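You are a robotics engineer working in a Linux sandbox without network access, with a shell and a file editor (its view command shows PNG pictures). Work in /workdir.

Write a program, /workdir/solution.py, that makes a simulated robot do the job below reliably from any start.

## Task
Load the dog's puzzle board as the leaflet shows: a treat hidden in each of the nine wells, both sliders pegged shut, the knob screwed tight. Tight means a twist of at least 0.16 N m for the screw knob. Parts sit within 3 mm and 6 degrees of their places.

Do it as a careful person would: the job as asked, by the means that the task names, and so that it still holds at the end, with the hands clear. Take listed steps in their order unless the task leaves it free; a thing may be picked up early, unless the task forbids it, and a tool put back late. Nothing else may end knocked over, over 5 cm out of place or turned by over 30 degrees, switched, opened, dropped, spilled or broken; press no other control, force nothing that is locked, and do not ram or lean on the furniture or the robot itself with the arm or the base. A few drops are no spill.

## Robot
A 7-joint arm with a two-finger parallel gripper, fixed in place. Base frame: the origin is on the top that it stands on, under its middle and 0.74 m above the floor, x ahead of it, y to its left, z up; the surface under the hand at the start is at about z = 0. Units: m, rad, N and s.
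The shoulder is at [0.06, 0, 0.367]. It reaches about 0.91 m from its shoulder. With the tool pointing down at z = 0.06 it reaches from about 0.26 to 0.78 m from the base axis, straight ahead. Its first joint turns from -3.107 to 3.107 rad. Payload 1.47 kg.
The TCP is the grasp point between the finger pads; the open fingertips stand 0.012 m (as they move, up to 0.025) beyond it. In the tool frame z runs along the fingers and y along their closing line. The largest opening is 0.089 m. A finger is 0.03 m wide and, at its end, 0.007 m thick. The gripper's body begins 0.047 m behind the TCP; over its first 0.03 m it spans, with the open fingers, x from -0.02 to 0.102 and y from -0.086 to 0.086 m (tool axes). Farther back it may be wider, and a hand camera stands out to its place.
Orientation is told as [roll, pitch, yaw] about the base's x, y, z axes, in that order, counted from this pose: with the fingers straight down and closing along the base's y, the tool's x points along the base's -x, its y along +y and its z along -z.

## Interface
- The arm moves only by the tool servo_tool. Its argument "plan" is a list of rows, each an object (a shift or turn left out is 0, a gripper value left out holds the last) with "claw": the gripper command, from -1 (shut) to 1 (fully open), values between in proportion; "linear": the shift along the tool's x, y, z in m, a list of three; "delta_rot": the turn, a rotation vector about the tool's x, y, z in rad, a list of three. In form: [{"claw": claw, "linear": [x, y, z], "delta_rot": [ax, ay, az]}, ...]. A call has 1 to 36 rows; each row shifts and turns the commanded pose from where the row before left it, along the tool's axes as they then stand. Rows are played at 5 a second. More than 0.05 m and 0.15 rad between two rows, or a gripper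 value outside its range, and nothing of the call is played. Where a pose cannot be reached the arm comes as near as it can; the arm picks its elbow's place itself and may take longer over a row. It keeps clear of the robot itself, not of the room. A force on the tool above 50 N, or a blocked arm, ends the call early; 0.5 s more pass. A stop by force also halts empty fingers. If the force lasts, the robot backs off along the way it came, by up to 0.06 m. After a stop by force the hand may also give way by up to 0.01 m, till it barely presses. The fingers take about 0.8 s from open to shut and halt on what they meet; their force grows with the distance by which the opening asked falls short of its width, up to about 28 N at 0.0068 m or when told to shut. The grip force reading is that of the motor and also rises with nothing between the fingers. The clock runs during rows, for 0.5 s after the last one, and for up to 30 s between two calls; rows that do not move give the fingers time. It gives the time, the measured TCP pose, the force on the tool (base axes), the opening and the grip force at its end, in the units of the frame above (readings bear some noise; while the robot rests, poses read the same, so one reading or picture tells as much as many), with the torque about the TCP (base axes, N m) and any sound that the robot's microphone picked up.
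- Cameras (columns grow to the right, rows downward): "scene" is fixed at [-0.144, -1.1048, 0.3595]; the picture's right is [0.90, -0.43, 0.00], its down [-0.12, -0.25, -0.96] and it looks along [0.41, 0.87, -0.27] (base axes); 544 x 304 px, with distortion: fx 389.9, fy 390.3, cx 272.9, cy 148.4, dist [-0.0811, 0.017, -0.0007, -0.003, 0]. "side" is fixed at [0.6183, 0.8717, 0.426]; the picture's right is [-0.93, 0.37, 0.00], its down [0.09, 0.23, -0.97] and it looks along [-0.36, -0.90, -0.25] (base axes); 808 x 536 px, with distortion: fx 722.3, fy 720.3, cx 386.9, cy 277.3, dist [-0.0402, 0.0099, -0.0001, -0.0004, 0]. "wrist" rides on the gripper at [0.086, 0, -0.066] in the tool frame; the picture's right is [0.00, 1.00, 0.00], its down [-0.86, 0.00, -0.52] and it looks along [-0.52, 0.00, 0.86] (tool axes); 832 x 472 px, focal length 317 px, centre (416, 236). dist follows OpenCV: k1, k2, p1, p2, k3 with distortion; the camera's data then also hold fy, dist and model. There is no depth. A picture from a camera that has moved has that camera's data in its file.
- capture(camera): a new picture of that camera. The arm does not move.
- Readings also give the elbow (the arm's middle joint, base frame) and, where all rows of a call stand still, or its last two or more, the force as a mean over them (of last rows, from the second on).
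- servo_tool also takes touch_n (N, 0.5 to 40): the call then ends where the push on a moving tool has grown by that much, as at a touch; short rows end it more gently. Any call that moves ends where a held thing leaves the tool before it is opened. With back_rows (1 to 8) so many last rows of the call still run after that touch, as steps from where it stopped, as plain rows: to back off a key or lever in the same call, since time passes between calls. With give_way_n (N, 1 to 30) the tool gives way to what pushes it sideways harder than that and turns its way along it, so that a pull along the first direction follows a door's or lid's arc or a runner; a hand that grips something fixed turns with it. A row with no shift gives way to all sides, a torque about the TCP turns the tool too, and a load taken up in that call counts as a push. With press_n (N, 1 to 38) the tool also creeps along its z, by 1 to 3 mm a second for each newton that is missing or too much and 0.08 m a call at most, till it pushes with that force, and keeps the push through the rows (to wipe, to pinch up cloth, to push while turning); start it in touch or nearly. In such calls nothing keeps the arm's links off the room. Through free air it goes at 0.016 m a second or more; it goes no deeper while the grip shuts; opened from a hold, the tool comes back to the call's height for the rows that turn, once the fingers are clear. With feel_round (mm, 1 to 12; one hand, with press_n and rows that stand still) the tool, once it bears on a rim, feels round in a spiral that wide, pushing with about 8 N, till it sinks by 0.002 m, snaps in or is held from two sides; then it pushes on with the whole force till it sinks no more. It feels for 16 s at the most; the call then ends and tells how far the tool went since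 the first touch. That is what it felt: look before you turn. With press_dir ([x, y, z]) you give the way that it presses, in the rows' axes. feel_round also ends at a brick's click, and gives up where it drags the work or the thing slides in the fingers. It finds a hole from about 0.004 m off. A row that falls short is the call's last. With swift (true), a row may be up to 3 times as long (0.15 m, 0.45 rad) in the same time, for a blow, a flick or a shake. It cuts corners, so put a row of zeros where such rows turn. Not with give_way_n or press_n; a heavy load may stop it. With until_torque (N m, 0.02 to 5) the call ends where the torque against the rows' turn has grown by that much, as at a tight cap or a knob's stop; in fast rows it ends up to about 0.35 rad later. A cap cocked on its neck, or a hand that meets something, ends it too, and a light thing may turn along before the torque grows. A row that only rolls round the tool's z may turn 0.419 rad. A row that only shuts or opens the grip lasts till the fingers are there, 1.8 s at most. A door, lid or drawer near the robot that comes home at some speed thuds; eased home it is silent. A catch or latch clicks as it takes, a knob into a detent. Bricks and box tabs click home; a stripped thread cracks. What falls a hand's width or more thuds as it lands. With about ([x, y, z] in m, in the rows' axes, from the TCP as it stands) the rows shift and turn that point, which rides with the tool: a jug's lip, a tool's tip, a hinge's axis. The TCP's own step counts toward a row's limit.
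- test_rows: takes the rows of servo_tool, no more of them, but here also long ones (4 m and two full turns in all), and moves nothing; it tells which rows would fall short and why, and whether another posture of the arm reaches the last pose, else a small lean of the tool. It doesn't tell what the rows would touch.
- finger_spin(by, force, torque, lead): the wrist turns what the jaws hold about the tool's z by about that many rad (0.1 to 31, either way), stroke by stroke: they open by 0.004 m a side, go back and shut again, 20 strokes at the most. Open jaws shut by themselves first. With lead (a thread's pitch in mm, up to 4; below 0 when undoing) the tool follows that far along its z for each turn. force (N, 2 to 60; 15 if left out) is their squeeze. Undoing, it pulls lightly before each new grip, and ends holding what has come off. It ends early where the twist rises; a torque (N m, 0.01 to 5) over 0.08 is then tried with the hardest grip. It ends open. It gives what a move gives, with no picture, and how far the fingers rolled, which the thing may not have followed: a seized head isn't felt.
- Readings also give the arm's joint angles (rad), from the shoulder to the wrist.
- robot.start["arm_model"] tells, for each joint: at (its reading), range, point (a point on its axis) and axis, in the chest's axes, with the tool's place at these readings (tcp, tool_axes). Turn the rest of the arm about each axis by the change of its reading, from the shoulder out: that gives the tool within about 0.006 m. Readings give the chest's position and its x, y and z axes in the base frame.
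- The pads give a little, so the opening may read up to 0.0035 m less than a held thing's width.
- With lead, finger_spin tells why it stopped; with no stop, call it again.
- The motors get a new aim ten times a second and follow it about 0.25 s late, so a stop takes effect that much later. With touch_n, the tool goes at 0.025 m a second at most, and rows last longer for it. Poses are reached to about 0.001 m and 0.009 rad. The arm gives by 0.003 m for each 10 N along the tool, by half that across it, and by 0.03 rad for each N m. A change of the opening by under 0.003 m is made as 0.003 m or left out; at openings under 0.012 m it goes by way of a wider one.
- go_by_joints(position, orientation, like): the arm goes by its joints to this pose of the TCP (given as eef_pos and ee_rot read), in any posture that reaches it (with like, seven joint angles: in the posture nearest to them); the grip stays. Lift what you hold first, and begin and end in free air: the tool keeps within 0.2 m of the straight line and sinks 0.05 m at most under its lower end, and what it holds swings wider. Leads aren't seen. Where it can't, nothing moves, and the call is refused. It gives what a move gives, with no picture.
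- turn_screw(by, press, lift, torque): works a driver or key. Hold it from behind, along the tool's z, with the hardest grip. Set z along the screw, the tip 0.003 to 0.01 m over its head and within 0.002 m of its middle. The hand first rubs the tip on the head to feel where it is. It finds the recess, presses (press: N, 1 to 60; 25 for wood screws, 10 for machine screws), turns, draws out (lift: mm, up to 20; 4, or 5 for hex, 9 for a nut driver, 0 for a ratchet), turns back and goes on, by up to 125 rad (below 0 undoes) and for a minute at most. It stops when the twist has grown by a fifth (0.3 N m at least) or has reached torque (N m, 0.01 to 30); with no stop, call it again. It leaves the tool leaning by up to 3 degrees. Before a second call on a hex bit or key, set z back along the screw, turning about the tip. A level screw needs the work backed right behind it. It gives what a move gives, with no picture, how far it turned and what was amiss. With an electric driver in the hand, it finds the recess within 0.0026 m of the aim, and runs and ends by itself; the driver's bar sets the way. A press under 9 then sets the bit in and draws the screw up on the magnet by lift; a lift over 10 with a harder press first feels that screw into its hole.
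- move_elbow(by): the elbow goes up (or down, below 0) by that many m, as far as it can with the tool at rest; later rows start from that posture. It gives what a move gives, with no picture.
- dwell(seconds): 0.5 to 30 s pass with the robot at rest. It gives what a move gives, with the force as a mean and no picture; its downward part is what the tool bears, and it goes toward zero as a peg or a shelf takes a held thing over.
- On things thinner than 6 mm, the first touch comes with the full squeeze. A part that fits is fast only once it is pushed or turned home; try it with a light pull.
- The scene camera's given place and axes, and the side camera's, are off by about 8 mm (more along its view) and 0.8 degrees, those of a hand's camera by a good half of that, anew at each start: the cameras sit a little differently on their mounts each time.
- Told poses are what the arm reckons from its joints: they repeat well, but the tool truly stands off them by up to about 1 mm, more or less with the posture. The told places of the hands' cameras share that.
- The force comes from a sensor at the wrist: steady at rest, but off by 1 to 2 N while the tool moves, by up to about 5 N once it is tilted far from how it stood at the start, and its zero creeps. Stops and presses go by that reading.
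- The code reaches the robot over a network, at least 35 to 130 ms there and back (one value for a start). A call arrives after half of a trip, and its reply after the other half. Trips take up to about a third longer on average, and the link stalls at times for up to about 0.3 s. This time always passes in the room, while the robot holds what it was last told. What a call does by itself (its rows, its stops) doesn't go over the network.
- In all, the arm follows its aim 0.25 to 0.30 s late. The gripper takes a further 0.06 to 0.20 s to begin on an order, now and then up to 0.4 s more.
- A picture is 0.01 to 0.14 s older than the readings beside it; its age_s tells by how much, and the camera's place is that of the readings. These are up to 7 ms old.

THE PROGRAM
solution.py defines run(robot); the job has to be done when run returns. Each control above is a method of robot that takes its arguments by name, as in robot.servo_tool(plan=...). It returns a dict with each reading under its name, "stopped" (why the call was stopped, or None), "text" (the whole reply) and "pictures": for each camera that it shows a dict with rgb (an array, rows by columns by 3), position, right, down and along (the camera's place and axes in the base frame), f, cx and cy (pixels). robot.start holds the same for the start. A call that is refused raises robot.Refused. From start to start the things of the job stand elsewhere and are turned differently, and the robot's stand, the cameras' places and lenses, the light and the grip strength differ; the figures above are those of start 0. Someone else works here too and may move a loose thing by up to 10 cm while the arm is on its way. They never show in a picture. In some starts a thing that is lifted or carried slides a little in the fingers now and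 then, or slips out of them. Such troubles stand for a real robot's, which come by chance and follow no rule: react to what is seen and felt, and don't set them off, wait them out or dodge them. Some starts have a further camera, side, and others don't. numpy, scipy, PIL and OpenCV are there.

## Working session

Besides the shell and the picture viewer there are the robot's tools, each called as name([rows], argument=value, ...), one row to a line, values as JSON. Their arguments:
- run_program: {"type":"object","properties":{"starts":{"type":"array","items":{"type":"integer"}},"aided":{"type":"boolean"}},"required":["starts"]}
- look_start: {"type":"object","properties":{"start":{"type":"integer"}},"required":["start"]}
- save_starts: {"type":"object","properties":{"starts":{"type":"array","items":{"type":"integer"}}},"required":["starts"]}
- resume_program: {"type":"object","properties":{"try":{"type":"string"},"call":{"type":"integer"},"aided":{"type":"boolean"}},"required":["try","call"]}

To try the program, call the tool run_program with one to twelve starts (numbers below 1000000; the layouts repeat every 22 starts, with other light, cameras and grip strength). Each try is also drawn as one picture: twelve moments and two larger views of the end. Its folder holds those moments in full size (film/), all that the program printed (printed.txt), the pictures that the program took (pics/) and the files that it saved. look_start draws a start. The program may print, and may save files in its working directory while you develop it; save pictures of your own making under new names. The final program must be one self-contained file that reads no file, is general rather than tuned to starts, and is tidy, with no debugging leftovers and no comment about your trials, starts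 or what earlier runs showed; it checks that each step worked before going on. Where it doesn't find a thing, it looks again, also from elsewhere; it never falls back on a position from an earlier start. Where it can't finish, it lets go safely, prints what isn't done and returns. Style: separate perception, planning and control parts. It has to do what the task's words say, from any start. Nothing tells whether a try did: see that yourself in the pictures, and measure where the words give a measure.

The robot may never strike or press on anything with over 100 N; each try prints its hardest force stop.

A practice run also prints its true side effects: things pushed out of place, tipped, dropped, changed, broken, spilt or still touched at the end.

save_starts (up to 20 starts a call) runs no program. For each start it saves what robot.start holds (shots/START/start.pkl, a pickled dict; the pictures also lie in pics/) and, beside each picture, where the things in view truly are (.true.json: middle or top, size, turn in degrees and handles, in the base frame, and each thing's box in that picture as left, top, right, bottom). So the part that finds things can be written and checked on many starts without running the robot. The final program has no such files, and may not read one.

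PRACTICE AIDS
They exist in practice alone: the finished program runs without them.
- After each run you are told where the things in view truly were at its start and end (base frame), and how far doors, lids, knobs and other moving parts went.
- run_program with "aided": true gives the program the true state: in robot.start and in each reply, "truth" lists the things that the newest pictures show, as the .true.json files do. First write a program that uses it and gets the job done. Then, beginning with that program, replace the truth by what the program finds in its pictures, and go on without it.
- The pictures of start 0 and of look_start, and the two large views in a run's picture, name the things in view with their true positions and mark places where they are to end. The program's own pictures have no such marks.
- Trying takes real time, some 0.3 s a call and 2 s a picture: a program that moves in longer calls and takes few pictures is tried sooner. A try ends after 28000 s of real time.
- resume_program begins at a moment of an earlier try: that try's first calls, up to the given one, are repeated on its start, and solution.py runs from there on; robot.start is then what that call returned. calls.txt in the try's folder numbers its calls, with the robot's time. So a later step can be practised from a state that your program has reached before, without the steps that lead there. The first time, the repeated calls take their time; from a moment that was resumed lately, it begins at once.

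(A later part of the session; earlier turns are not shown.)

```bash
cd /workdir && cat src/g_plan.py
```

```text
# =============================================================================
# Planning: reach, clearance, viewpoints and routes
# =============================================================================

MAX_SWIVEL = 2.5
OVER_PARTS = 0.056  # above this, a way is clear even of parts that weren't seen or have been moved
ELBOW_SWING = -0.1  # the third joint's angle at which the folded arm keeps best clear of itself
STROKE_STEPS = 6  # of HEADINGS, in one stroke on the knob


def hand_pose(position, heading, lean=0.0, roll=0.0):
    """The tool pointing down with its camera toward heading; a lean above zero swings the fingers that way."""
    return shift(*position) @ turn(z=heading) @ turn(x=np.pi + roll) @ turn(y=lean)


def hand_angles(poses):
    """The heading, lean and roll of hand_pose."""
    return (np.arctan2(poses[..., 0, 1], -poses[..., 1, 1]), np.arctan2(poses[..., 2, 0], -poses[..., 2, 2]),
            -np.arcsin(np.clip(poses[..., 2, 1], -1, 1)))


def polar(positions):
    """Distance and direction from the arm's first axis."""
    dx, dy = positions[..., 0] - SHOULDER[0], positions[..., 1] - SHOULDER[1]
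    return np.hypot(dx, dy), np.arctan2(dy, dx)


def from_polar(radius, azimuth, z):
    return np.array([SHOULDER[0] + radius * np.cos(azimuth), SHOULDER[1] + radius * np.sin(azimuth), z])


def swivel(poses):
    """How far the last joint is turned from the middle of its range, where the camera looks toward the robot."""
    return wrap(hand_angles(poses)[0] - polar(poses[..., :3, 3])[1])


def raised(pose, by):
    return shift(z=by) @ pose


def arm_chain(poses):
    """The wrist's two points and the elbow for each tool pose, with the elbow up."""
    axis = poses[:, :3, 2]
    flange = poses[:, :3, 3] - 0.2467 * axis
    outward = unit((flange - SHOULDER) * (1, 1, 0))
    wrist = flange - 0.076 * unit(outward - axis * (outward * axis).sum(1, keepdims=True))
    span = np.linalg.norm(wrist - SHOULDER, axis=1, keepdims=True)
    along = np.clip((0.298 ** 2 - 0.351 ** 2 + span ** 2) / (2 * span), -0.298, 0.298)
    toward = unit(wrist - SHOULDER)
    elbow = SHOULDER + toward * along + np.cross(toward, np.cross(UP, outward)) * np.sqrt(0.298 ** 2 - along ** 2)
    return flange, wrist, elbow


def reach_strain(poses):
    """0 where the arm stands easily, rising to 1 where it is about fully folded or stretched."""
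    span = np.linalg.norm(arm_chain(poses)[1] - SHOULDER, axis=1)
    return np.maximum(0, np.maximum((0.150 - span) / 0.047, (span - 0.612) / 0.032))


def wrist_bend(poses):
    """The angle of the sixth joint. Near zero, the arm has to swing its elbow far to turn the hand a little."""
    flange, wrist, elbow = arm_chain(poses)
    outward = unit((flange - SHOULDER) * (1, 1, 0))
    forearm, hand = (np.arctan2((way * outward).sum(1), -way[:, 2]) for way in (wrist - elbow, poses[:, :3, 2]))
    return forearm - 0.2225 - hand


class Joints:
    """The arm's joints, from the robot's own model of them."""

    def __init__(self, start):
        model, chest = start["arm_model"], np.array(start["chest position"])
        self.at, self.limits = np.array(model["at"]), np.array(model["range"]).T
        self.points, self.axes = model["point"] + chest, unit(np.array(model["axis"]))
        self.tool = shift(*(model["tcp"] + chest))
        self.tool[:3, :3] = Rotation.from_matrix(np.transpose(model["tool_axes"])).as_matrix()

    def forward(self, angles):
        """The tool's pose and the Jacobian."""
        pose, points, axes = np.eye(4), [], []
        for point, axis, change in zip(self.points, self.axes, angles - self.at):
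            points.append(apply(pose, point))
            axes.append(pose[:3, :3] @ axis)
            pose = pose @ shift(*point) @ turn(*(axis * change)) @ shift(*-point)
        pose = pose @ self.tool
        return pose, np.vstack([np.cross(axes, pose[:3, 3] - points).T, np.transpose(axes)])

    def miss(self, angles, goal):
        pose = self.forward(angles)[0]
        return np.r_[(goal - pose)[:3, 3], rotvec(goal @ inverse(pose))]

    def swung(self, angles, by):
        """Angles with the third joint turned by that much, on the way to which the tool stays put; else None."""
        goal, others = self.forward(angles)[0], np.arange(7) != 2
        new = angles + by * ~others
        for _ in range(15):
            jac = self.forward(new)[1][:, others]
            step = jac.T @ np.linalg.solve(jac @ jac.T + 1e-5 * np.eye(6), self.miss(new, goal))
            new[others] += step * min(1, 0.3 / (np.abs(step).max() + 1e-9))
        halfway = self.miss((angles + new) / 2, goal)
        steady = norm(self.miss(new, goal)) < 0.0005 and norm(halfway[:3]) < 0.003 and norm(halfway[3:]) < 0.02
        return new if steady and (self.limits[0] < new).all() and (new < self.limits[1]).all() else None


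def hand_balls(opening):
    """The hand as balls (x, y, z, radius) in the tool frame; the fingers' corners are bare points."""
    inner, tip = opening / 2, tip_reach(opening)
    balls = [(0.09, 0, -0.074, 0.025), (0.06, 0, -0.105, 0.014), (-0.043, 0, -0.105, 0.029),
             (0, 0, -0.068, 0.025), (0, 0, -0.15, 0.047), (0, 0, -0.2, 0.05)]
    for s in (-1, 1):
        for x in np.linspace(-0.015, 0.015, 5):
            balls += [(x, s * (inner + y), tip - z, 0) for y, z in ((0, 0), (0.007, 0), (0.0105, 0.014), (0.0105, 0.026))]
        balls += [(x, s * (inner + 0.011), tip - 0.044, 0.013) for x in (-0.008, 0.008)]
        balls += [(0, s * (inner + 0.028), tip - 0.074, 0.018), (0, s * 0.035, -0.068, 0.025),
                  (0, s * 0.022, -0.105, 0.04)]
    return np.array(balls, float)


def clearances(poses, balls, obstacles):
    """For each obstacle and tool pose, the gap to the nearest part of the hand, its load or the forearm."""
    flange, wrist, elbow = arm_chain(poses)
    links = np.stack([flange, wrist] + [wrist + (elbow - wrist) * s for s in (0.2, 0.4, 0.6, 0.8, 1)], axis=1)
    hand = balls[:, :3] @ poses[:, :3, :3].transpose(0, 2, 1) + poses[:, None, :3, 3]
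    gaps = []
    for obstacle in obstacles:
        nearest = (obstacle.distance(hand) - balls[:, 3]).min(1)
        if obstacle.top > 0.15 and obstacle is not ROBOT_COLUMN:
            nearest = np.minimum(nearest, obstacle.distance(links).min(1) - 0.06)
        gaps.append(nearest)
    return np.array(gaps)


def near(obstacles, poses, within=0.2):
    """Leaves out the low obstacles that are far from all these tool poses."""
    return [o for o in obstacles if o.top > 0.09 or o.distance(poses[:, :3, 3]).min() < within]


def pose_cost(poses, balls, obstacles, least_gap):
    """How awkward each tool pose is; infinite where it is out of reach or too near to something."""
    gaps = clearances(poses, balls, near(obstacles, poses))
    strain = reach_strain(poses)
    turned = np.abs(swivel(poses))
    sideways = np.abs((np.cross(unit((poses[:, :3, 3] - SHOULDER) * (1, 1, 0)), poses[:, :3, 2]))[:, 2])
    cost = 3 * np.exp(-np.maximum(gaps, 0) / 0.004).max(0) + 2 * strain + 0.15 * turned ** 2 + 6 * sideways ** 2
    cost += 15 * np.clip(0.2 - wrist_bend(poses), 0, 0.3)
    return np.where((gaps.min(0) > least_gap) & (strain < 1) & (turned < MAX_SWIVEL), cost, np.inf)


def viewpoints(target, distance, balls, obstacles, wish):
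    """Tool poses whose camera is aimed at the target, the best first. wish adds a cost to each pose."""
    poses, costs = [], []
    for heading, lean in itertools.product(HEADINGS, (-0.3, -0.15, 0.0, 0.2, 0.4, 0.55)):
        pose = hand_pose((0, 0, 0), heading, lean)
        pose = shift(*(target - apply(pose @ CAMERA_MOUNT, (0, 0, distance)))) @ pose
        poses.append(pose)
        costs.append(1.0 * (0.3 - lean) ** 2 + wish(pose))
    costs = costs + pose_cost(np.array(poses), balls, obstacles, 0.02)
    return [poses[i] for i in np.argsort(costs) if np.isfinite(costs[i])]


def even_shares(rows):
    return np.linspace(0, 1, max(1, int(np.ceil(rows))) + 1)[1:]


def gentle_shares(rows):
    """The share of a way that is done after each row, with half steps at the start and the stop."""
    shares = even_shares(rows)
    return shares if rows < 0.4 else np.r_[shares - shares[0] / 2, 1.0]


def straight(start, goal, step=0.04, spin=0.12, shares=gentle_shares):
    """Poses along a straight line, one for each row."""
    way, change = goal[:3, 3] - start[:3, 3], rotvec(inverse(start) @ goal)
    return [shift(*(way * s)) @ start @ turn(*(change * s)) for s in shares(max(norm(way) / step, norm(change) / spin))]


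def sweep(start, goal, bow, timing):
    """Poses from start to goal. bow 0 is a straight line, 1 an arc about the robot, more a wider one."""
    (r0, a0), (r1, a1) = polar(start[:3, 3]), polar(goal[:3, 3])
    first, last = (np.r_[swivel(p), hand_angles(p)[1:]] for p in (start, goal))

    def at(s):
        line = start[:3, 3] + (goal[:3, 3] - start[:3, 3]) * s
        arc = from_polar(r0 + (r1 - r0) * s + 0.3 * max(bow - 1, 0) * s * (1 - s), a0 + (a1 - a0) * s, line[2])
        position = arc if bow else line
        turned, lean, roll = first + (last - first) * np.clip((s - timing[0]) / (timing[1] - timing[0]), 0, 1)
        return hand_pose(position, polar(position)[1] + turned, lean, roll)

    fine = np.linspace(0, 1, 21)
    probes = [at(s) for s in fine]
    steps = [inverse(a) @ b for a, b in zip(probes, probes[1:])]
    effort = np.r_[0, np.cumsum([max(norm(d[:3, 3]) / 0.042, norm(rotvec(d)) / 0.13, 1e-6) for d in steps])]
    return [at(s) for s in np.interp(gentle_shares(effort[-1]) * effort[-1], effort, fine)]


def routes(start, goal, balls, obstacles):
    """Clear ways between two tool poses as lists of row poses; roomy ones first, and of those the low and short."""
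    ends = np.array([start, goal])
    room = clearances(ends, balls, obstacles).min(1) - 0.0015
    easy = max(0.3, reach_strain(ends).max() + 0.1)
    low, high = sorted(ends[:, 2, 3])
    heights = [low, high] + [high + more for more in (0.02, 0.04, 0.07, 0.11, 0.17, 0.25) if high + more < 0.46]
    hang = max(end[2, 3] - (apply(end, balls[:, :3])[:, 2] - balls[:, 3]).min() for end in ends)
    heights.sort(key=lambda height: height - hang < OVER_PARTS)

    def clear(poses, strain, margin):
        poses = np.array(poses)
        poses = np.concatenate([poses, (poses[1:] + poses[:-1]) / 2])
        gaps = clearances(poses, balls, obstacles).min(1)
        return reach_strain(poses).max() <= strain and (gaps > np.minimum(margin, room)).all()

    def lifted(pose, height, limits):
        rise = max(0, height - pose[2, 3])
        tops = (raised(pose, rise), pose @ shift(z=rise / pose[2, 2]))
        return next((top for top in tops if clear([pose] + straight(pose, top, 0.02), *limits)), None)

    for limits, height in itertools.product(((easy, 0.014), (1.0, 0.014), (1.0, 0.005)), heights):
        a, b = (lifted(end, height, limits) for end in ends)
        if a is None or b is None:
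            continue
        for bow, timing in itertools.product((0, 1, 2), ((0, 1), (0, 0.4), (0.6, 1))):
            way = (straight(start, a) if height > start[2, 3] else []) + sweep(a, b, bow, timing)
            way += straight(b, goal) if height > goal[2, 3] else []
            if clear([start] + way, *limits):
                yield way


def legs(way):
    """A way in pieces, in each of which the arm goes only so far round its base."""
    origin = polar(way[0][:3, 3])[1]
    return [list(leg) for _, leg in itertools.groupby(way, lambda pose: abs(polar(pose[:3, 3])[1] - origin) // 0.7)]


def stroke(start, press):
    """Poses that turn the knob on by one stroke, following its thread down and pressing by that much more."""
    angles = np.linspace(0, STROKE_STEPS * HEADINGS[1], 31)[1:]
    depths = THREAD_PITCH * angles / (2 * np.pi) + press * np.minimum(1, angles / 0.2)
    return [start @ shift(z=depth) @ turn(z=angle) for angle, depth in zip(angles, depths)]


def probes(seat):
    """Small shifts and turns of a part with which to feel for its opening, the likeliest first."""
    offsets = np.vstack([np.zeros((1, 3)), ring(0.0011, 0, 6)[[0, 3, 1, 4, 2, 5]], ring(0.0022, 0, 8)])
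    return [flat_pose(*offset, yaw * seat.keyed) for offset, yaw in zip(offsets, itertools.cycle((0, 0.012, -0.012)))]


# =============================================================================
# Planning: grips
# =============================================================================

LEANS = (0.0, -0.15, 0.15, -0.3, 0.3, -0.45, 0.45, -0.55, 0.6)
LEAN_LIMITS = (-0.53, 1.05)
JAW_PLAY = 0.014
HOVER = 0.045


@dataclass(eq=False)
class Grip:
    """How to take a thing: the tool's pose on it, its width there, and the way back from there."""
    thing: Thing
    pose: np.ndarray
    width: float
    back: np.ndarray
    cost: float

    def tool(self, off=0.0):
        return shift(*(self.back * off)) @ self.thing.pose @ self.pose

    def has_room(self, obstacles):
        way = np.array([self.tool(off) for off in np.linspace(0, HOVER, 4)])
        return clearances(way, hand_balls(self.width + JAW_PLAY), obstacles).min() > 0

    def fits_round(self):
        """Whether the open fingers get to the grip without meeting another portion of the thing itself."""
        opening = self.width + JAW_PLAY
        faces = cuboid((-0.015, 0, 0.015), (-opening / 2, opening / 2), tip_reach(opening) - np.arange(0, 0.07, 0.004))
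        points = np.vstack([apply(self.tool(off), faces) for off in np.linspace(0, HOVER, 8)])
        return min(body.at(self.thing.pose).distance(points).min() for body in self.thing.kind.bodies) > 0.001


def grip_pose(kind, lean):
    """The tool's pose in the frame of a part that it holds, with the camera toward x; None if too little is held."""
    tips = max(kind.tips, kind.lowest_tip + 0.015 * abs(np.sin(lean)))
    middle = (tips + kind.height) / 2
    if kind.height - tips < 0.005:
        return None
    return hand_pose((0, 0, middle), 0, lean) @ shift(z=(middle - tips) / np.cos(lean))


def grip_headings(kind):
    """For each width of a part, the indices into HEADINGS that close on it, with how far askew they are."""
    if len(kind.widths) == 1:
        return [(kind.widths[0], [(step, 0) for step in range(24)])]
    askew = (0, -1, 1) if kind is TREAT else (0,)
    return [(width, [((step + a) % 24, a) for step in (first, first + 12) for a in askew])
            for first, width in zip((0, 6), kind.widths) if width]


def squared(kind, grip):
    """A grip as it is once the closing jaws have turned the part square to them."""
    return grip if len(kind.widths) == 1 else turn(z=-wrap(np.arctan2(grip[1, 1], grip[0, 1]), np.pi / 2)) @ grip


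def load_balls(kind, held):
    """A held part as points in the tool's frame."""
    points = []
    for body in kind.bodies:
        xs, ys = (np.linspace(-h, h, int(h / 0.005) + 2) for h in (body.half_x, body.half_y))
        grid = cuboid(xs, ys, (body.bottom, body.top))
        if body.corner:
            grid[:, :2] *= np.minimum(1, body.corner / (np.linalg.norm(grid[:, :2], axis=1, keepdims=True) + 1e-9))
        points.append(apply(held, grid))
    return np.pad(np.vstack(points), ((0, 0), (0, 1)))


def release_height(seat, board, grip, width):
    """How low a part can be brought before the fingers would touch the board."""
    tool = board @ seat.entry(seat.floor) @ grip
    lifts = np.arange(0, 0.045, 0.0005)
    gaps = clearances(np.array([raised(tool, z) for z in lifts]), hand_balls(width + 0.008),
                      [body.at(board) for body in [BOARD_SLAB] + RAILS]).min(0)
    return seat.floor + lifts[np.argmax(gaps > 0.0014)]


def taking_costs(poses, width, obstacles):
    """For both ways back, straight up and along the tool: each tool pose's cost of gripping there, and that way."""
    balls = hand_balls(width + JAW_PLAY)
    there = pose_cost(poses, balls, obstacles, 0.001)
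    backs = np.stack([np.tile(UP, (len(poses), 1)), -poses[:, :3, 2]])
    if not np.isfinite(there).any():
        return np.stack([there, there]), backs
    upward, axial = (pose_cost(hover, balls, obstacles, 0.004) for hover in (raised(poses, HOVER), poses @ shift(z=-HOVER)))
    return np.stack([np.maximum(there, upward), np.maximum(there, axial) + 0.5]), backs


def giving_costs(seat, board, grip, width, obstacles):
    """The cost of bringing a part into its seat, for each of HEADINGS as the part's turn there."""
    grips = np.array([turn(z=heading) @ grip for heading in HEADINGS])
    balls, z = hand_balls(width + 0.008), seat.floor
    if seat.kind is TREAT:
        z = RAIL_TOP + 0.002 - apply(grip, balls[:, :3])[:, 2].min()
    places = [shift(seat.x, seat.y + dy, z) for dy in {0.0, seat.slide}]
    costs = np.max([pose_cost(raised(board @ place @ grips, up), balls, obstacles, least_gap)
                    for place in places for up, least_gap in ((0, 0.001), (HOVER, 0.004))], axis=0)
    if seat.kind is KNOB:
        return np.max([np.roll(costs, step) for step in range(STROKE_STEPS + 1)], axis=0)
    return costs + (3 * grips[:, 1, 1] ** 2 if seat.slide else 0)


def grips_for(thing, seat, board, obstacles):
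    """The grips that bring a thing to its seat without a new one, the best first.

    The knob is taken along its axis. A treat drops farther from a leaning hand, so that leans little if the seat allows.
    """
    kind, found, within_reach = thing.kind, [], False
    for lean in LEANS[:1] if kind is KNOB else LEANS:
        if kind is TREAT and abs(lean) > 0.3 and within_reach:
            break
        tips = grip_pose(kind, lean)
        for width, headings in grip_headings(kind) if tips is not None else ():
            grip = tips @ shift(z=-tip_reach(width))
            poses = np.array([turn(z=HEADINGS[step]) @ grip for step, _ in headings])
            costs, ways = taking_costs(thing.pose @ poses, width, obstacles)
            taking, backs = costs.min(0), ways[costs.argmin(0), range(len(poses))]
            if np.isfinite(taking).any() or kind is TREAT and not within_reach:
                giving = giving_costs(seat, board, grip, width, obstacles)
                within_reach |= giving.min() < 6
                for (step, askew), pose, cost, back in zip(headings, poses, taking, backs):
                    cost += min(giving[(step + more) % 24] for more in seat.turns())
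                    found.append(Grip(thing, pose, width, back, cost + 2.5 * abs(lean) + 5 * width + 3 * abs(askew)))
    return sorted((grip for grip in found if np.isfinite(grip.cost)), key=lambda grip: grip.cost)


def best_turn(seat, board, held, width, obstacles):
    """The turn of a held part in its seat that suits the arm best, or None."""
    costs = giving_costs(seat, board, inverse(held), width, obstacles)
    best = min(seat.turns(), key=lambda step: costs[step])
    return HEADINGS[best] if np.isfinite(costs[best]) else None


def standing_lean(kind, lean):
    """For a part held at this lean: the tool's lean that stands it upright, else on its side, and a cost."""
    options = [(np.inf, 0.0)]
    for rest, slack in ((0, kind.steady), (np.pi / 2, 0.3), (-np.pi / 2, 0.3)):
        wanted = wrap(lean - rest)
        possible = float(np.clip(wanted, *LEAN_LIMITS))
        if abs(wanted - possible) <= slack:
            options.append((7 * abs(rest) + 4 * abs(wanted - possible) + abs(possible), possible))
    return min(options)[::-1]


def standing_pose(kind, held):
    """The tool's pose, camera toward x, that sets a held part down at the origin."""
    tool = hand_pose((0, 0, 0), 0, standing_lean(kind, hand_angles(inverse(held))[1])[0])
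    corners = apply(tool @ held, kind.corners)
    return shift(*-corners[:, :2].mean(0), -corners[:, 2].min()) @ tool


def pinch_grips(kind, width, pinches):
    """Tool poses all round these pinches in a part's x-z plane, and what each is worth for setting it upright."""
    pads = itertools.product((0, -0.005, 0.005, -0.01, 0.01, -0.0125, 0.0125), (0.009, 0.005, 0.0025))
    choices = list(itertools.product(HEADINGS - np.pi, pinches, pads))
    poses = np.array([hand_pose((u, 0, z), 0, lean) @ shift(x, 0, depth - tip_reach(width)) for lean, (u, z), (x, depth) in choices])
    lean, u, z, x, depth = np.array([(lean, *pinch, *pad) for lean, pinch, pad in choices]).T
    prices = np.array([standing_lean(kind, angle)[1] for angle in lean]) + 20 * abs(u) + 100 * abs(x) + 0.004 / depth
    prices += 150 * (z - 0.009) * (kind is TREAT) - 60 * z * np.cos(lean) * (kind is BLOCK)
    return poses[np.isfinite(prices)], prices[np.isfinite(prices)]


def regrips_for(thing, obstacles):
    """Grips on a thing that lies anyhow or in a corner, to set it down elsewhere and more upright; the best first."""
    kind, found = thing.kind, []
    holds = [(width, headings, kind.pinches, 0) for width, headings in grip_headings(kind)]
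    if kind.base:
        holds.append((kind.base[0], [(step, 0) for step in range(0, 24, 6 if kind.period else 1)], kind.base[1], 3))
    for width, headings, pinches, extra in holds:
        grips, prices = pinch_grips(kind, width, pinches)
        for step, askew in headings:
            poses = turn(z=HEADINGS[step]) @ grips
            _, lean, roll = hand_angles(thing.pose @ poses)
            keep = (np.abs(roll) < 0.6) & (lean > LEAN_LIMITS[0] - 0.1) & (lean < LEAN_LIMITS[1] + 0.1)
            for costs, backs in zip(*taking_costs(thing.pose @ poses[keep], width, obstacles)) if keep.any() else ():
                costs = costs + (prices + np.abs(lean) + 4 * np.abs(roll))[keep] + 3 * abs(askew) + extra
                found += [Grip(thing, *grip) for grip in zip(poses[keep], itertools.repeat(width), backs, costs)]

    def can_stand(grip):
        tool = standing_pose(kind, inverse(grip.pose))
        return clearances(tool[None], hand_balls(grip.width + 0.01), [TABLE]).min() > 0.001

    ranked = sorted((grip for grip in found if np.isfinite(grip.cost)), key=lambda grip: grip.cost)
    return list(itertools.islice((grip for grip in ranked if grip.fits_round() and can_stand(grip)), 40))


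def resting_places(points, tool, current, balls, obstacles):
    """Tool poses that set a part down on one of these points, the easiest first. tool does so at the origin.

    The place has to be one where the hand can take the part again from straight above.
    """
    swivels = (0, -0.8, 0.8, -1.6, 1.6, -2.3, 2.3)
    poses = np.array([flat_pose(*point, polar(point)[1] + more) @ tool for point in points for more in swivels])
    radius, azimuth = polar(np.repeat(points, len(swivels), axis=0))
    costs = pose_cost(raised(poses, 0.02), balls, obstacles, 0.012) + np.linalg.norm(poses[:, :3, 3] - current[:3, 3], axis=1)
    costs += 3 * np.abs(radius - 0.45) + 60 * np.maximum(0, np.abs(radius - 0.45) - 0.15) + np.maximum(0, np.abs(azimuth) - 1.8)
    return [poses[i] for i in np.argsort(costs) if np.isfinite(costs[i])]
```

```bash
cd /workdir && cat src/e_parts.py; cat tools/lib.py
```

```text
# =============================================================================
# Perception: the loose parts
# =============================================================================

def colour_of(view, kind):
    """The pixels that have this kind's colour, with the holes in their patches filled."""
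    if kind not in view.masks:
        table = view.tinted((190, 235), (0.13, 0.42))
        hue, sat, val = ([np.median(c[table]) for c in (view.hue, view.sat, view.val)] if table.sum() > 3000
                         else (211, 0.29, np.percentile(view.val, 60)))
        if kind is BLOCK:
            mask = view.tinted((205, 240), (0.3, 1)) & ((view.sat - sat) / 0.13 + (view.hue - hue) / 8 > 1.2)
        elif kind is KNOB:
            mask = (view.sat < 0.15) & (view.val < 0.85 * val) | (view.sat < 0.4) & (view.val < 0.36 * val)
            mask &= ~view.fingers
        elif kind is TREAT:
            mask = view.tinted((5, 25), (0.3, 0.66), 50) | view.tinted((3, 25), (0.42, 0.78), 18) & (view.val <= 50)
        else:
            mask = view.tinted(*{CUP: ((-14, 9), (0.48, 1)), BAR: ((16, 29.5), (0.54, 1), 70),
                                 PEG: ((37.5, 64), (0.42, 1), 45), SLIDER: ((95, 165), (0.2, 1), 25)}[kind])
        contours, _ = cv2.findContours(grown(grown(mask, -1), 1).astype(np.uint8), cv2.RETR_EXTERNAL, cv2.CHAIN_APPROX_SIMPLE)
        view.masks[kind] = cv2.drawContours(np.zeros(view.shape, np.uint8), contours, -1, 1, cv2.FILLED) > 0
    return view.masks[kind]


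def admit_glare(view, hidden):
    """Lets pale orange and yellow count as a glaring bar or peg. The board, which looks alike, has to be hidden."""
    for kind, hues in ((BAR, (16, 44)), (PEG, (44, 70))):
        pale = view.tinted(hues, (0.22, 1), 170) & ~hidden
        view.masks[kind] = colour_of(view, kind) | grown(grown(pale, -2), 2)


def part_edges(view, kind, pose, reach, hidden):
    """Looks for the step from the part's colour to its surroundings along its outline and its bore."""
    points, normals = view.outline(kind.at(pose))
    rim = np.zeros(len(points), bool)
    if kind.bore:
        circle = apply(pose, ring(kind.bore, kind.height if pose[2, 2] > 0 else 0.0, 48))
        along = view.project(np.roll(circle, -1, 0)) - view.project(np.roll(circle, 1, 0))
        inward = unit(np.c_[along[:, 1], -along[:, 0]])
        inward *= np.sign(((view.project(circle).mean(0) - view.project(circle)) * inward).sum(1))[:, None]
        points, normals, rim = np.vstack([points, circle]), np.vstack([normals, inward]), np.r_[rim, np.ones(48, bool)]
    pixels = view.project(points)
    seen = view.inside(pixels, reach + 2) & ~view.lookup(hidden, pixels) & ~view.lookup(hidden, pixels + 2 * normals)
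    points, pixels, normals, rim = points[seen], pixels[seen], normals[seen], rim[seen]
    offsets = np.arange(-reach - 2.5, reach + 2.6, 0.5)
    colours = np.stack([view.profiles(view.smooth[..., c], pixels, normals, offsets) for c in range(3)])
    step = np.linalg.norm(colours[..., 2:-6] - colours[..., 6:-2], axis=0)
    member = view.profiles(colour_of(view, kind).astype(np.float32), pixels, normals, offsets)
    leaves = (member[:, :-8] - member[:, 8:] > 0.3) | rim[:, None]
    offset, strength = peak(step, offsets[4:-4], np.where(leaves, 1.0, 0.3 if reach <= 2 else 0.0))
    good = strength > 10
    return Edges(view, apply(inverse(pose), points[good]), (pixels + normals * offset[:, None])[good], normals[good],
                 int(seen.sum()))


def fit_part(sights, kind, pose, frame, spread, reaches):
    """A part's pose moved onto its edges, and the share of its visible outline that agrees.

    sights are (view, hidden pixels) pairs; spread tells how far the part may shift along and turn about frame's axes.
    """
    local, total = inverse(frame) @ pose, np.zeros(6)
    for reach in reaches:
        found = [part_edges(view, kind, frame @ motion(total) @ local, reach, hidden) for view, hidden in sights]
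        count = sum(len(edges.points) for edges in found)
        if count < 8:
            return pose, 0.0
        noise = max(1, reach / 2) * max(1, np.sqrt(count / 40))
        total = robust_fit(lambda x: np.concatenate([e.residuals(frame @ motion(x) @ local) for e in found]) / noise,
                           total, max(0.6, reach / 3) / noise, spread, 3)
    pose = frame @ motion(total) @ local
    return pose, sum(edges.support(pose, 1.3) for edges in found) / sum(edges.sought for edges in found)


def fit_resting(view, kind, pose, hidden):
    return fit_part([(view, hidden)], kind, pose, shift(*pose[:3, 3]), (0.02, 0.02, 1e-6, 1e-6, 1e-6, 0.3), (6, 3, 2))


def fit_held(view, kind, held):
    """A held part's pose in the tool's frame from where it was last, or None if it isn't seen there."""
    frame = view.tool @ shift(z=tip_reach(view.opening) - 0.006)
    pose, sights = view.tool @ held, [(view, view.fingers)]
    firm, agreement = fit_part(sights, kind, pose, frame, (0.001, 0.0006, 0.0004, 0.002, 0.004, 0.03), (6, 3, 2))
    if agreement < 0.5 or norm((firm - pose)[:3, 3]) > 0.0022:
        slid, better = fit_part(sights, kind, pose, frame, (0.002, 0.0006, 0.005, 0.005, 0.1, 0.1), (20, 12, 6, 3, 2))
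        print('   slid?', round(agreement, 2), round(better, 2))  #DBG
        if better > agreement - 0.05:
            firm, agreement = slid, better
    print('   held', kind.name, round(agreement, 2), view.tool[:3, :3].T @ (firm - pose)[:3, 3] * 1e3, np.degrees(rotvec(inverse(pose) @ firm)))  #DBG
    return inverse(view.tool) @ firm if agreement > 0.5 else None


def coverage(view, kind, pose, hidden):
    """How much of a part at this pose would be in sight, and how much of that has its colour."""
    stencil, low = view.stencil(kind.at(pose))
    shown = crop((~hidden).astype(np.uint8), low, stencil.shape[::-1]) & stencil
    coloured = grown(crop(colour_of(view, kind).astype(np.uint8), low, stencil.shape[::-1]), 1) & shown
    return shown.sum() / stencil.sum(), coloured.sum() / max(shown.sum(), 1)


def is_gone(view, thing, hidden, taken):
    """Whether a thing's place is well in sight and, but for the pixels taken by other finds, lacks its colour."""
    kind, pose = thing.kind, thing.pose
    return (view.stencil(kind.at(pose))[0].sum() > 300 and coverage(view, kind, pose, hidden)[0] > 0.7
            and coverage(view, kind, pose, hidden | taken)[1] < 0.3)


def match_part(view, kind, evidence, pixel, floor):
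    """The upright pose near a pixel whose silhouette gathers the most evidence."""
    def put(rest, pixel):
        middle = apply(rest, (0, 0, kind.height / 2))
        return shift(*(view.on_plane(pixel, floor + middle[2]) - middle)) @ rest

    def slide(rest, pixel, share):
        stencil, low = view.stencil(kind.at(put(rest, pixel)))
        size = np.array(stencil.shape[::-1])
        play = np.ceil(size * share).astype(int) + 2
        scores = cv2.matchTemplate(crop(evidence, low - play, size + 2 * play), stencil.astype(np.float32), cv2.TM_CCORR)
        pull = np.hypot(*np.meshgrid(*(np.arange(-p, p + 1) for p in play)))
        _, score, _, at = cv2.minMaxLoc(scores - 0.3 * pull)
        return score, rest, pixel + at - play

    yaws = np.arange(0, kind.period, np.pi / 20) if kind.period else [0.0]
    for share in (0.6,) + (0.2,) * 6:
        before = pixel
        _, rest, pixel = max((slide(turn(z=yaw), pixel, share) for yaw in yaws), key=lambda match: match[0])
        if norm(pixel - before) < 3:
            break
    return put(rest, slide(rest, pixel, 0.1)[2])


def other_colours(view, kind):
    """The pixels of bright parts of other kinds, which may stand in front of one of this kind."""
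    others = [colour_of(view, other) for other in (CUP, BLOCK, SLIDER, PEG) if other is not kind]
    return np.any(others, axis=0) & ~colour_of(view, kind)


def find_parts(view, kind, hidden, floor_at):
    """Poses of the upright parts of a kind in a view. floor_at(pixel, kind) gives the height of what is under one."""
    left, found = colour_of(view, kind) & ~hidden, []
    hidden = hidden | other_colours(view, kind)
    evidence = np.where(left, 1.0, np.where(hidden, -0.05, -1.0)).astype(np.float32)
    count, labels, stats, _ = cv2.connectedComponentsWithStats(left.astype(np.uint8))
    for label in 1 + np.flatnonzero(stats[1:, cv2.CC_STAT_AREA] > 30):
        patch = labels == label
        for _ in range(3):
            depth = cv2.distanceTransform(patch.astype(np.uint8), cv2.DIST_L2, 3)
            pixel = np.array(cv2.minMaxLoc(depth)[3], float)
            floor = floor_at(pixel, kind)
            area = view.stencil(kind.at(shift(*view.on_plane(pixel, floor))))[0].sum()
            if not 0.25 * area < patch.sum() < 4 * area:
                break
            pose, agreement = fit_resting(view, kind, match_part(view, kind, evidence, pixel, floor), hidden)
            shown, coloured = coverage(view, kind, pose, hidden)
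            covered = view.silhouette(kind.at(pose), 2)
            if shown > 0.55 and coloured > 0.62 and agreement > 0.6 and all(gap(pose, p) > 0.014 for p in found):
                found.append(pose)
                evidence[covered] = -0.05
            patch = grown(grown(patch & ~covered, -2), 2)
            if not patch.any():
                break
    return found


def holds_treat(view, board, seat, hidden):
    """Whether a treat is seen down in its well, with nothing of it out on the rim."""
    def within(radius, low, high):
        return view.silhouette([apply(board @ shift(seat.x, seat.y), lathe((radius, low), (radius, high)))])

    top = seat.floor + TREAT.height
    well = within(WELL_RADIUS, seat.rim, max(seat.rim, top)) & within(WELL_RADIUS, seat.floor, top)
    treat = colour_of(view, TREAT) & ~hidden
    inside, outside = (treat & well).sum(), (treat & within(0.026, seat.rim, seat.rim + 0.016) & ~grown(well, 2)).sum()
    face = within(TREAT.widths[0] / 2, top, top).sum()
    print('   well', round(inside / max(face, 1), 2), round(outside / max(face, 1), 2))  #DBG
    return inside > 0.5 * face > 0 and outside < 0.12 * inside


def find_in_seat(view, board, seat, hidden):
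    """The pose of a part that is down in its seat, a slider anywhere along its channel; None if none is seen there."""
    sunk = min(seat.rim, BOARD_TOP) - seat.floor
    hulls = [np.c_[hull[:, :2], np.maximum(hull[:, 2], min(sunk, hull[:, 2].max()))] for hull in seat.kind.hulls]
    shown, spread = replace(seat.kind, hulls=hulls), (0.003, 0.003, 1e-6, 1e-6, 1e-6, 0.1)
    view.masks[shown] = colour_of(view, seat.kind)
    starts = [board @ seat.home() @ shift(y=y) for y in np.linspace(0, seat.slide, 1 + int(abs(seat.slide) / 0.004))]
    fits = [fit_part([(view, hidden)], shown, start, start, spread, (6, 3, 2)) for start in starts]
    fits = [(pose, agreement, *coverage(view, shown, pose, hidden)) for pose, agreement in fits]
    pose, agreement, in_sight, coloured = max(fits, key=lambda fit: fit[1] + fit[3])
    print('   seat', seat.name, np.round([agreement, in_sight, coloured, np.degrees(yaw_of(inverse(starts[0]) @ pose))], 2), (inverse(starts[0]) @ pose)[:2, 3] * 1e3)  #DBG
    return pose if agreement > 0.5 and in_sight > 0.4 and coloured > 0.7 else None


# =============================================================================
# Perception: parts that lie anyhow
# =============================================================================

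def patches(view, kind, hidden, floor_at):
    """The patches of a kind's colour that are of about a part's size, each with about where that part would be."""
    mask = grown(grown(colour_of(view, kind) & ~hidden, -2), 2)
    count, labels, stats, middles = cv2.connectedComponentsWithStats(mask.astype(np.uint8))
    for label in range(1, count):
        place = view.on_plane(middles[label], floor_at(middles[label], kind) + 0.01)
        area = view.stencil(kind.at(shift(*place)))[0].sum()
        if 0.25 * area < stats[label, cv2.CC_STAT_AREA] < 3.5 * area and norm(place - view.eye) < 0.7:
            yield labels == label, place


def triangulate(views, masks):
    """The point nearest to the rays through the masks' middles."""
    rays = [unit(view.on_plane(np.argwhere(mask).mean(0)[::-1], 0) - view.eye) for view, mask in zip(views, masks)]
    across = [np.eye(3) - np.outer(ray, ray) for ray in rays]
    return np.linalg.lstsq(np.vstack(across), np.concatenate([a @ view.eye for a, view in zip(across, views)]), rcond=None)[0]


def orientations(kind):
    """Turns that come within some 15 degrees of every way in which a part may lie."""
    spins = np.arange(0, kind.period, np.pi / 8) if kind.period else [0.0]
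    for tilt in np.radians(np.arange(0, 91 if kind in (TREAT, PEG, BAR, BLOCK) else 181, 22.5)):
        for heading in np.linspace(0, 2 * np.pi, 1 + int(15 * np.sin(tilt)), endpoint=False):
            for spin in spins:
                yield turn(z=heading) @ turn(y=tilt) @ turn(z=spin - heading)


def most_upright(kind, pose, views):
    """Of the poses that look alike, the one to reckon with; a round part gets its y axis level."""
    middle = shift(z=kind.height / 2)
    flips = [np.eye(4)] + [turn(x=np.pi)] * (kind in (TREAT, PEG, BAR, BLOCK))
    flips += [turn(*axis) for axis in np.pi / 2 * np.vstack([np.eye(3)[:2], -np.eye(3)[:2]])] * (kind is TREAT)
    pose = max((pose @ middle @ flip @ inverse(middle) for flip in flips),
               key=lambda p: p[2, 2] * 0.01 + (sum(bone_shown(view, p) for view in views) if kind is BLOCK else 0))
    return pose if kind.period else pose @ turn(z=np.arctan2(pose[2, 1], pose[2, 0]))


def bone_shown(view, pose):
    """Above zero where a block's top shows its white bone, below where it is plain, 0 where it faces away."""
    shaft = apply(pose, np.linspace((-0.015, 0, BLOCK.height), (0.015, 0, BLOCK.height), 9))
    pixels = view.project(shaft)
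    if unit(view.eye - shaft[4]) @ pose[:3, 2] < 0.25:
        return 0.0
    seen = view.inside(pixels) & ~view.lookup(view.fingers, pixels)
    return float((seen * np.where(view.lookup(view.sat, pixels) < 0.25, 1, -1)).mean())


def fit_stray(kind, sights, masks, ground):
    """The pose of a part that lies anyhow on these obstacles, from its patches in several views, or None."""
    views = [view for view, _ in sights]
    centre, middle = triangulate(views, masks), shift(z=-kind.height * (0.35 if kind in (SLIDER, CUP) else 0.5))
    evidence = [np.where(mask, 1.0, np.where(hidden, -0.05, -1.0)).astype(np.float32) for mask, (_, hidden) in zip(masks, sights)]

    def overlap(pose):
        stencils = [view.stencil(kind.at(pose)) for view in views]
        return sum((crop(e, low, stencil.shape[::-1]) * stencil).sum() for e, (stencil, low) in zip(evidence, stencils))

    def refine(pose):
        pose, agreement = fit_part(sights, kind, pose, shift(*centre), (0.01,) * 3 + (0.3,) * 3, (14, 10, 6, 3, 2))
        pose = most_upright(kind, pose, views)
        share = overlap(pose) / sum(mask.sum() for mask in masks)
        return pose, agreement, share

    def score(fit):
        pose, agreement, share = fit
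        clear = min(o.distance(apply(pose, kind.corners)).min() for o in ground)
        return agreement + share - 100 * max(0, -clear - 0.002) - 30 * np.clip(clear - 0.002, 0, 0.005)

    trials = sorted((shift(*centre) @ rest @ middle for rest in orientations(kind)), key=overlap, reverse=True)
    fits = [refine(pose) for pose in trials[:14]]
    if kind is KNOB:
        knurl = shift(z=KNOB.pinches[0][1])
        fits += [refine(pose @ knurl @ turn(x=np.pi) @ inverse(knurl)) for pose, _, _ in fits[:4]]
    pose, agreement, share = best = max(fits, key=score)
    print('   stray', kind.name, pose[:3, 3], 'tilt', round(np.degrees(tilt_of(pose))), np.round([agreement, share, score(best)], 2))  #DBG
    if agreement < 0.45 or share < 0.5:
        return None
    return levelled(pose, pose[2, 3]) if tilt_of(pose) < 0.06 else pose
import glob,pickle,json,sys,time
for f in sorted(glob.glob('/workdir/src/*.py')): exec(compile(open(f).read(),f,'exec'))
np.set_printoptions(suppress=True,linewidth=200)
def save(name,im): cv2.imwrite(name,np.ascontiguousarray(im[:,:,::-1]))
def tile(ims,cols):
    ims=list(ims)
    while len(ims)%cols: ims.append(ims[0]*0)
    return np.vstack([np.hstack(ims[i:i+cols]) for i in range(0,len(ims),cols)])
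def zoom(view,box,k,pts=(),cols=((0,255,0),(255,0,255),(0,0,255))):
    x0,y0=int(box[0]),int(box[1]);x1,y1=x0+int(round(box[2]-box[0])),y0+int(round(box[3]-box[1]))
    pad=cv2.copyMakeBorder(view.rgb,300,300,300,300,cv2.BORDER_CONSTANT)
    im=cv2.resize(pad[y0+300:y1+300,x0+300:x1+300],None,fx=k,fy=k,interpolation=cv2.INTER_CUBIC)
    for P,c in zip(pts,cols):
        for u in P: cv2.circle(im,tuple(int(round(a)) for a in np.clip((u-(x0,y0)+.5)*k-.5,-9999,9999)),1,c,-1)
    return im
def load(run,idx=None,fix='own'):
    L=pickle.load(open(run+'/views.pkl','rb'));out=[]
    last=L[-1]['fix']
    for i,d in enumerate(L):
        if idx is not None and i not in idx: out.append(None);continue
        T=d['told'];v=View(dict(rgb=cv2.imdecode(d['jpg'],1),right=T[:3,0],down=T[:3,1],along=T[:3,2],position=T[:3,3],f=d['focal'][0],cx=416.,cy=236.),d['opening'],cal(d['fix'] if fix=='own' else last))
        v.info=d;out.append(v)
    return out
def cal(f): return None if f is None else Calibration(*f) if isinstance(f,tuple) else Calibration(f,np.ones(3))
def scene_of(d):
    s=Scene();s.board,s.leaflet,s.table=d['board'],d['leaflet'],d['table']
    s.wall=None if d['wall'] is None else Prism(d['wall'],3.0,0.5,0.0,2.0)
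    s.filled=[SEATS[i] for i in d['filled']];s.loose=[Thing(KINDS[k],p,None,*m) for k,p,*m in d['loose']]
    s.overviews=[View(dict(rgb=r,right=T[:3,0],down=T[:3,1],along=T[:3,2],position=T[:3,3],f=f[0],cx=416.,cy=236.),o,cal(d['fix'])) for r,T,f,o in d['over']]
    return s
```

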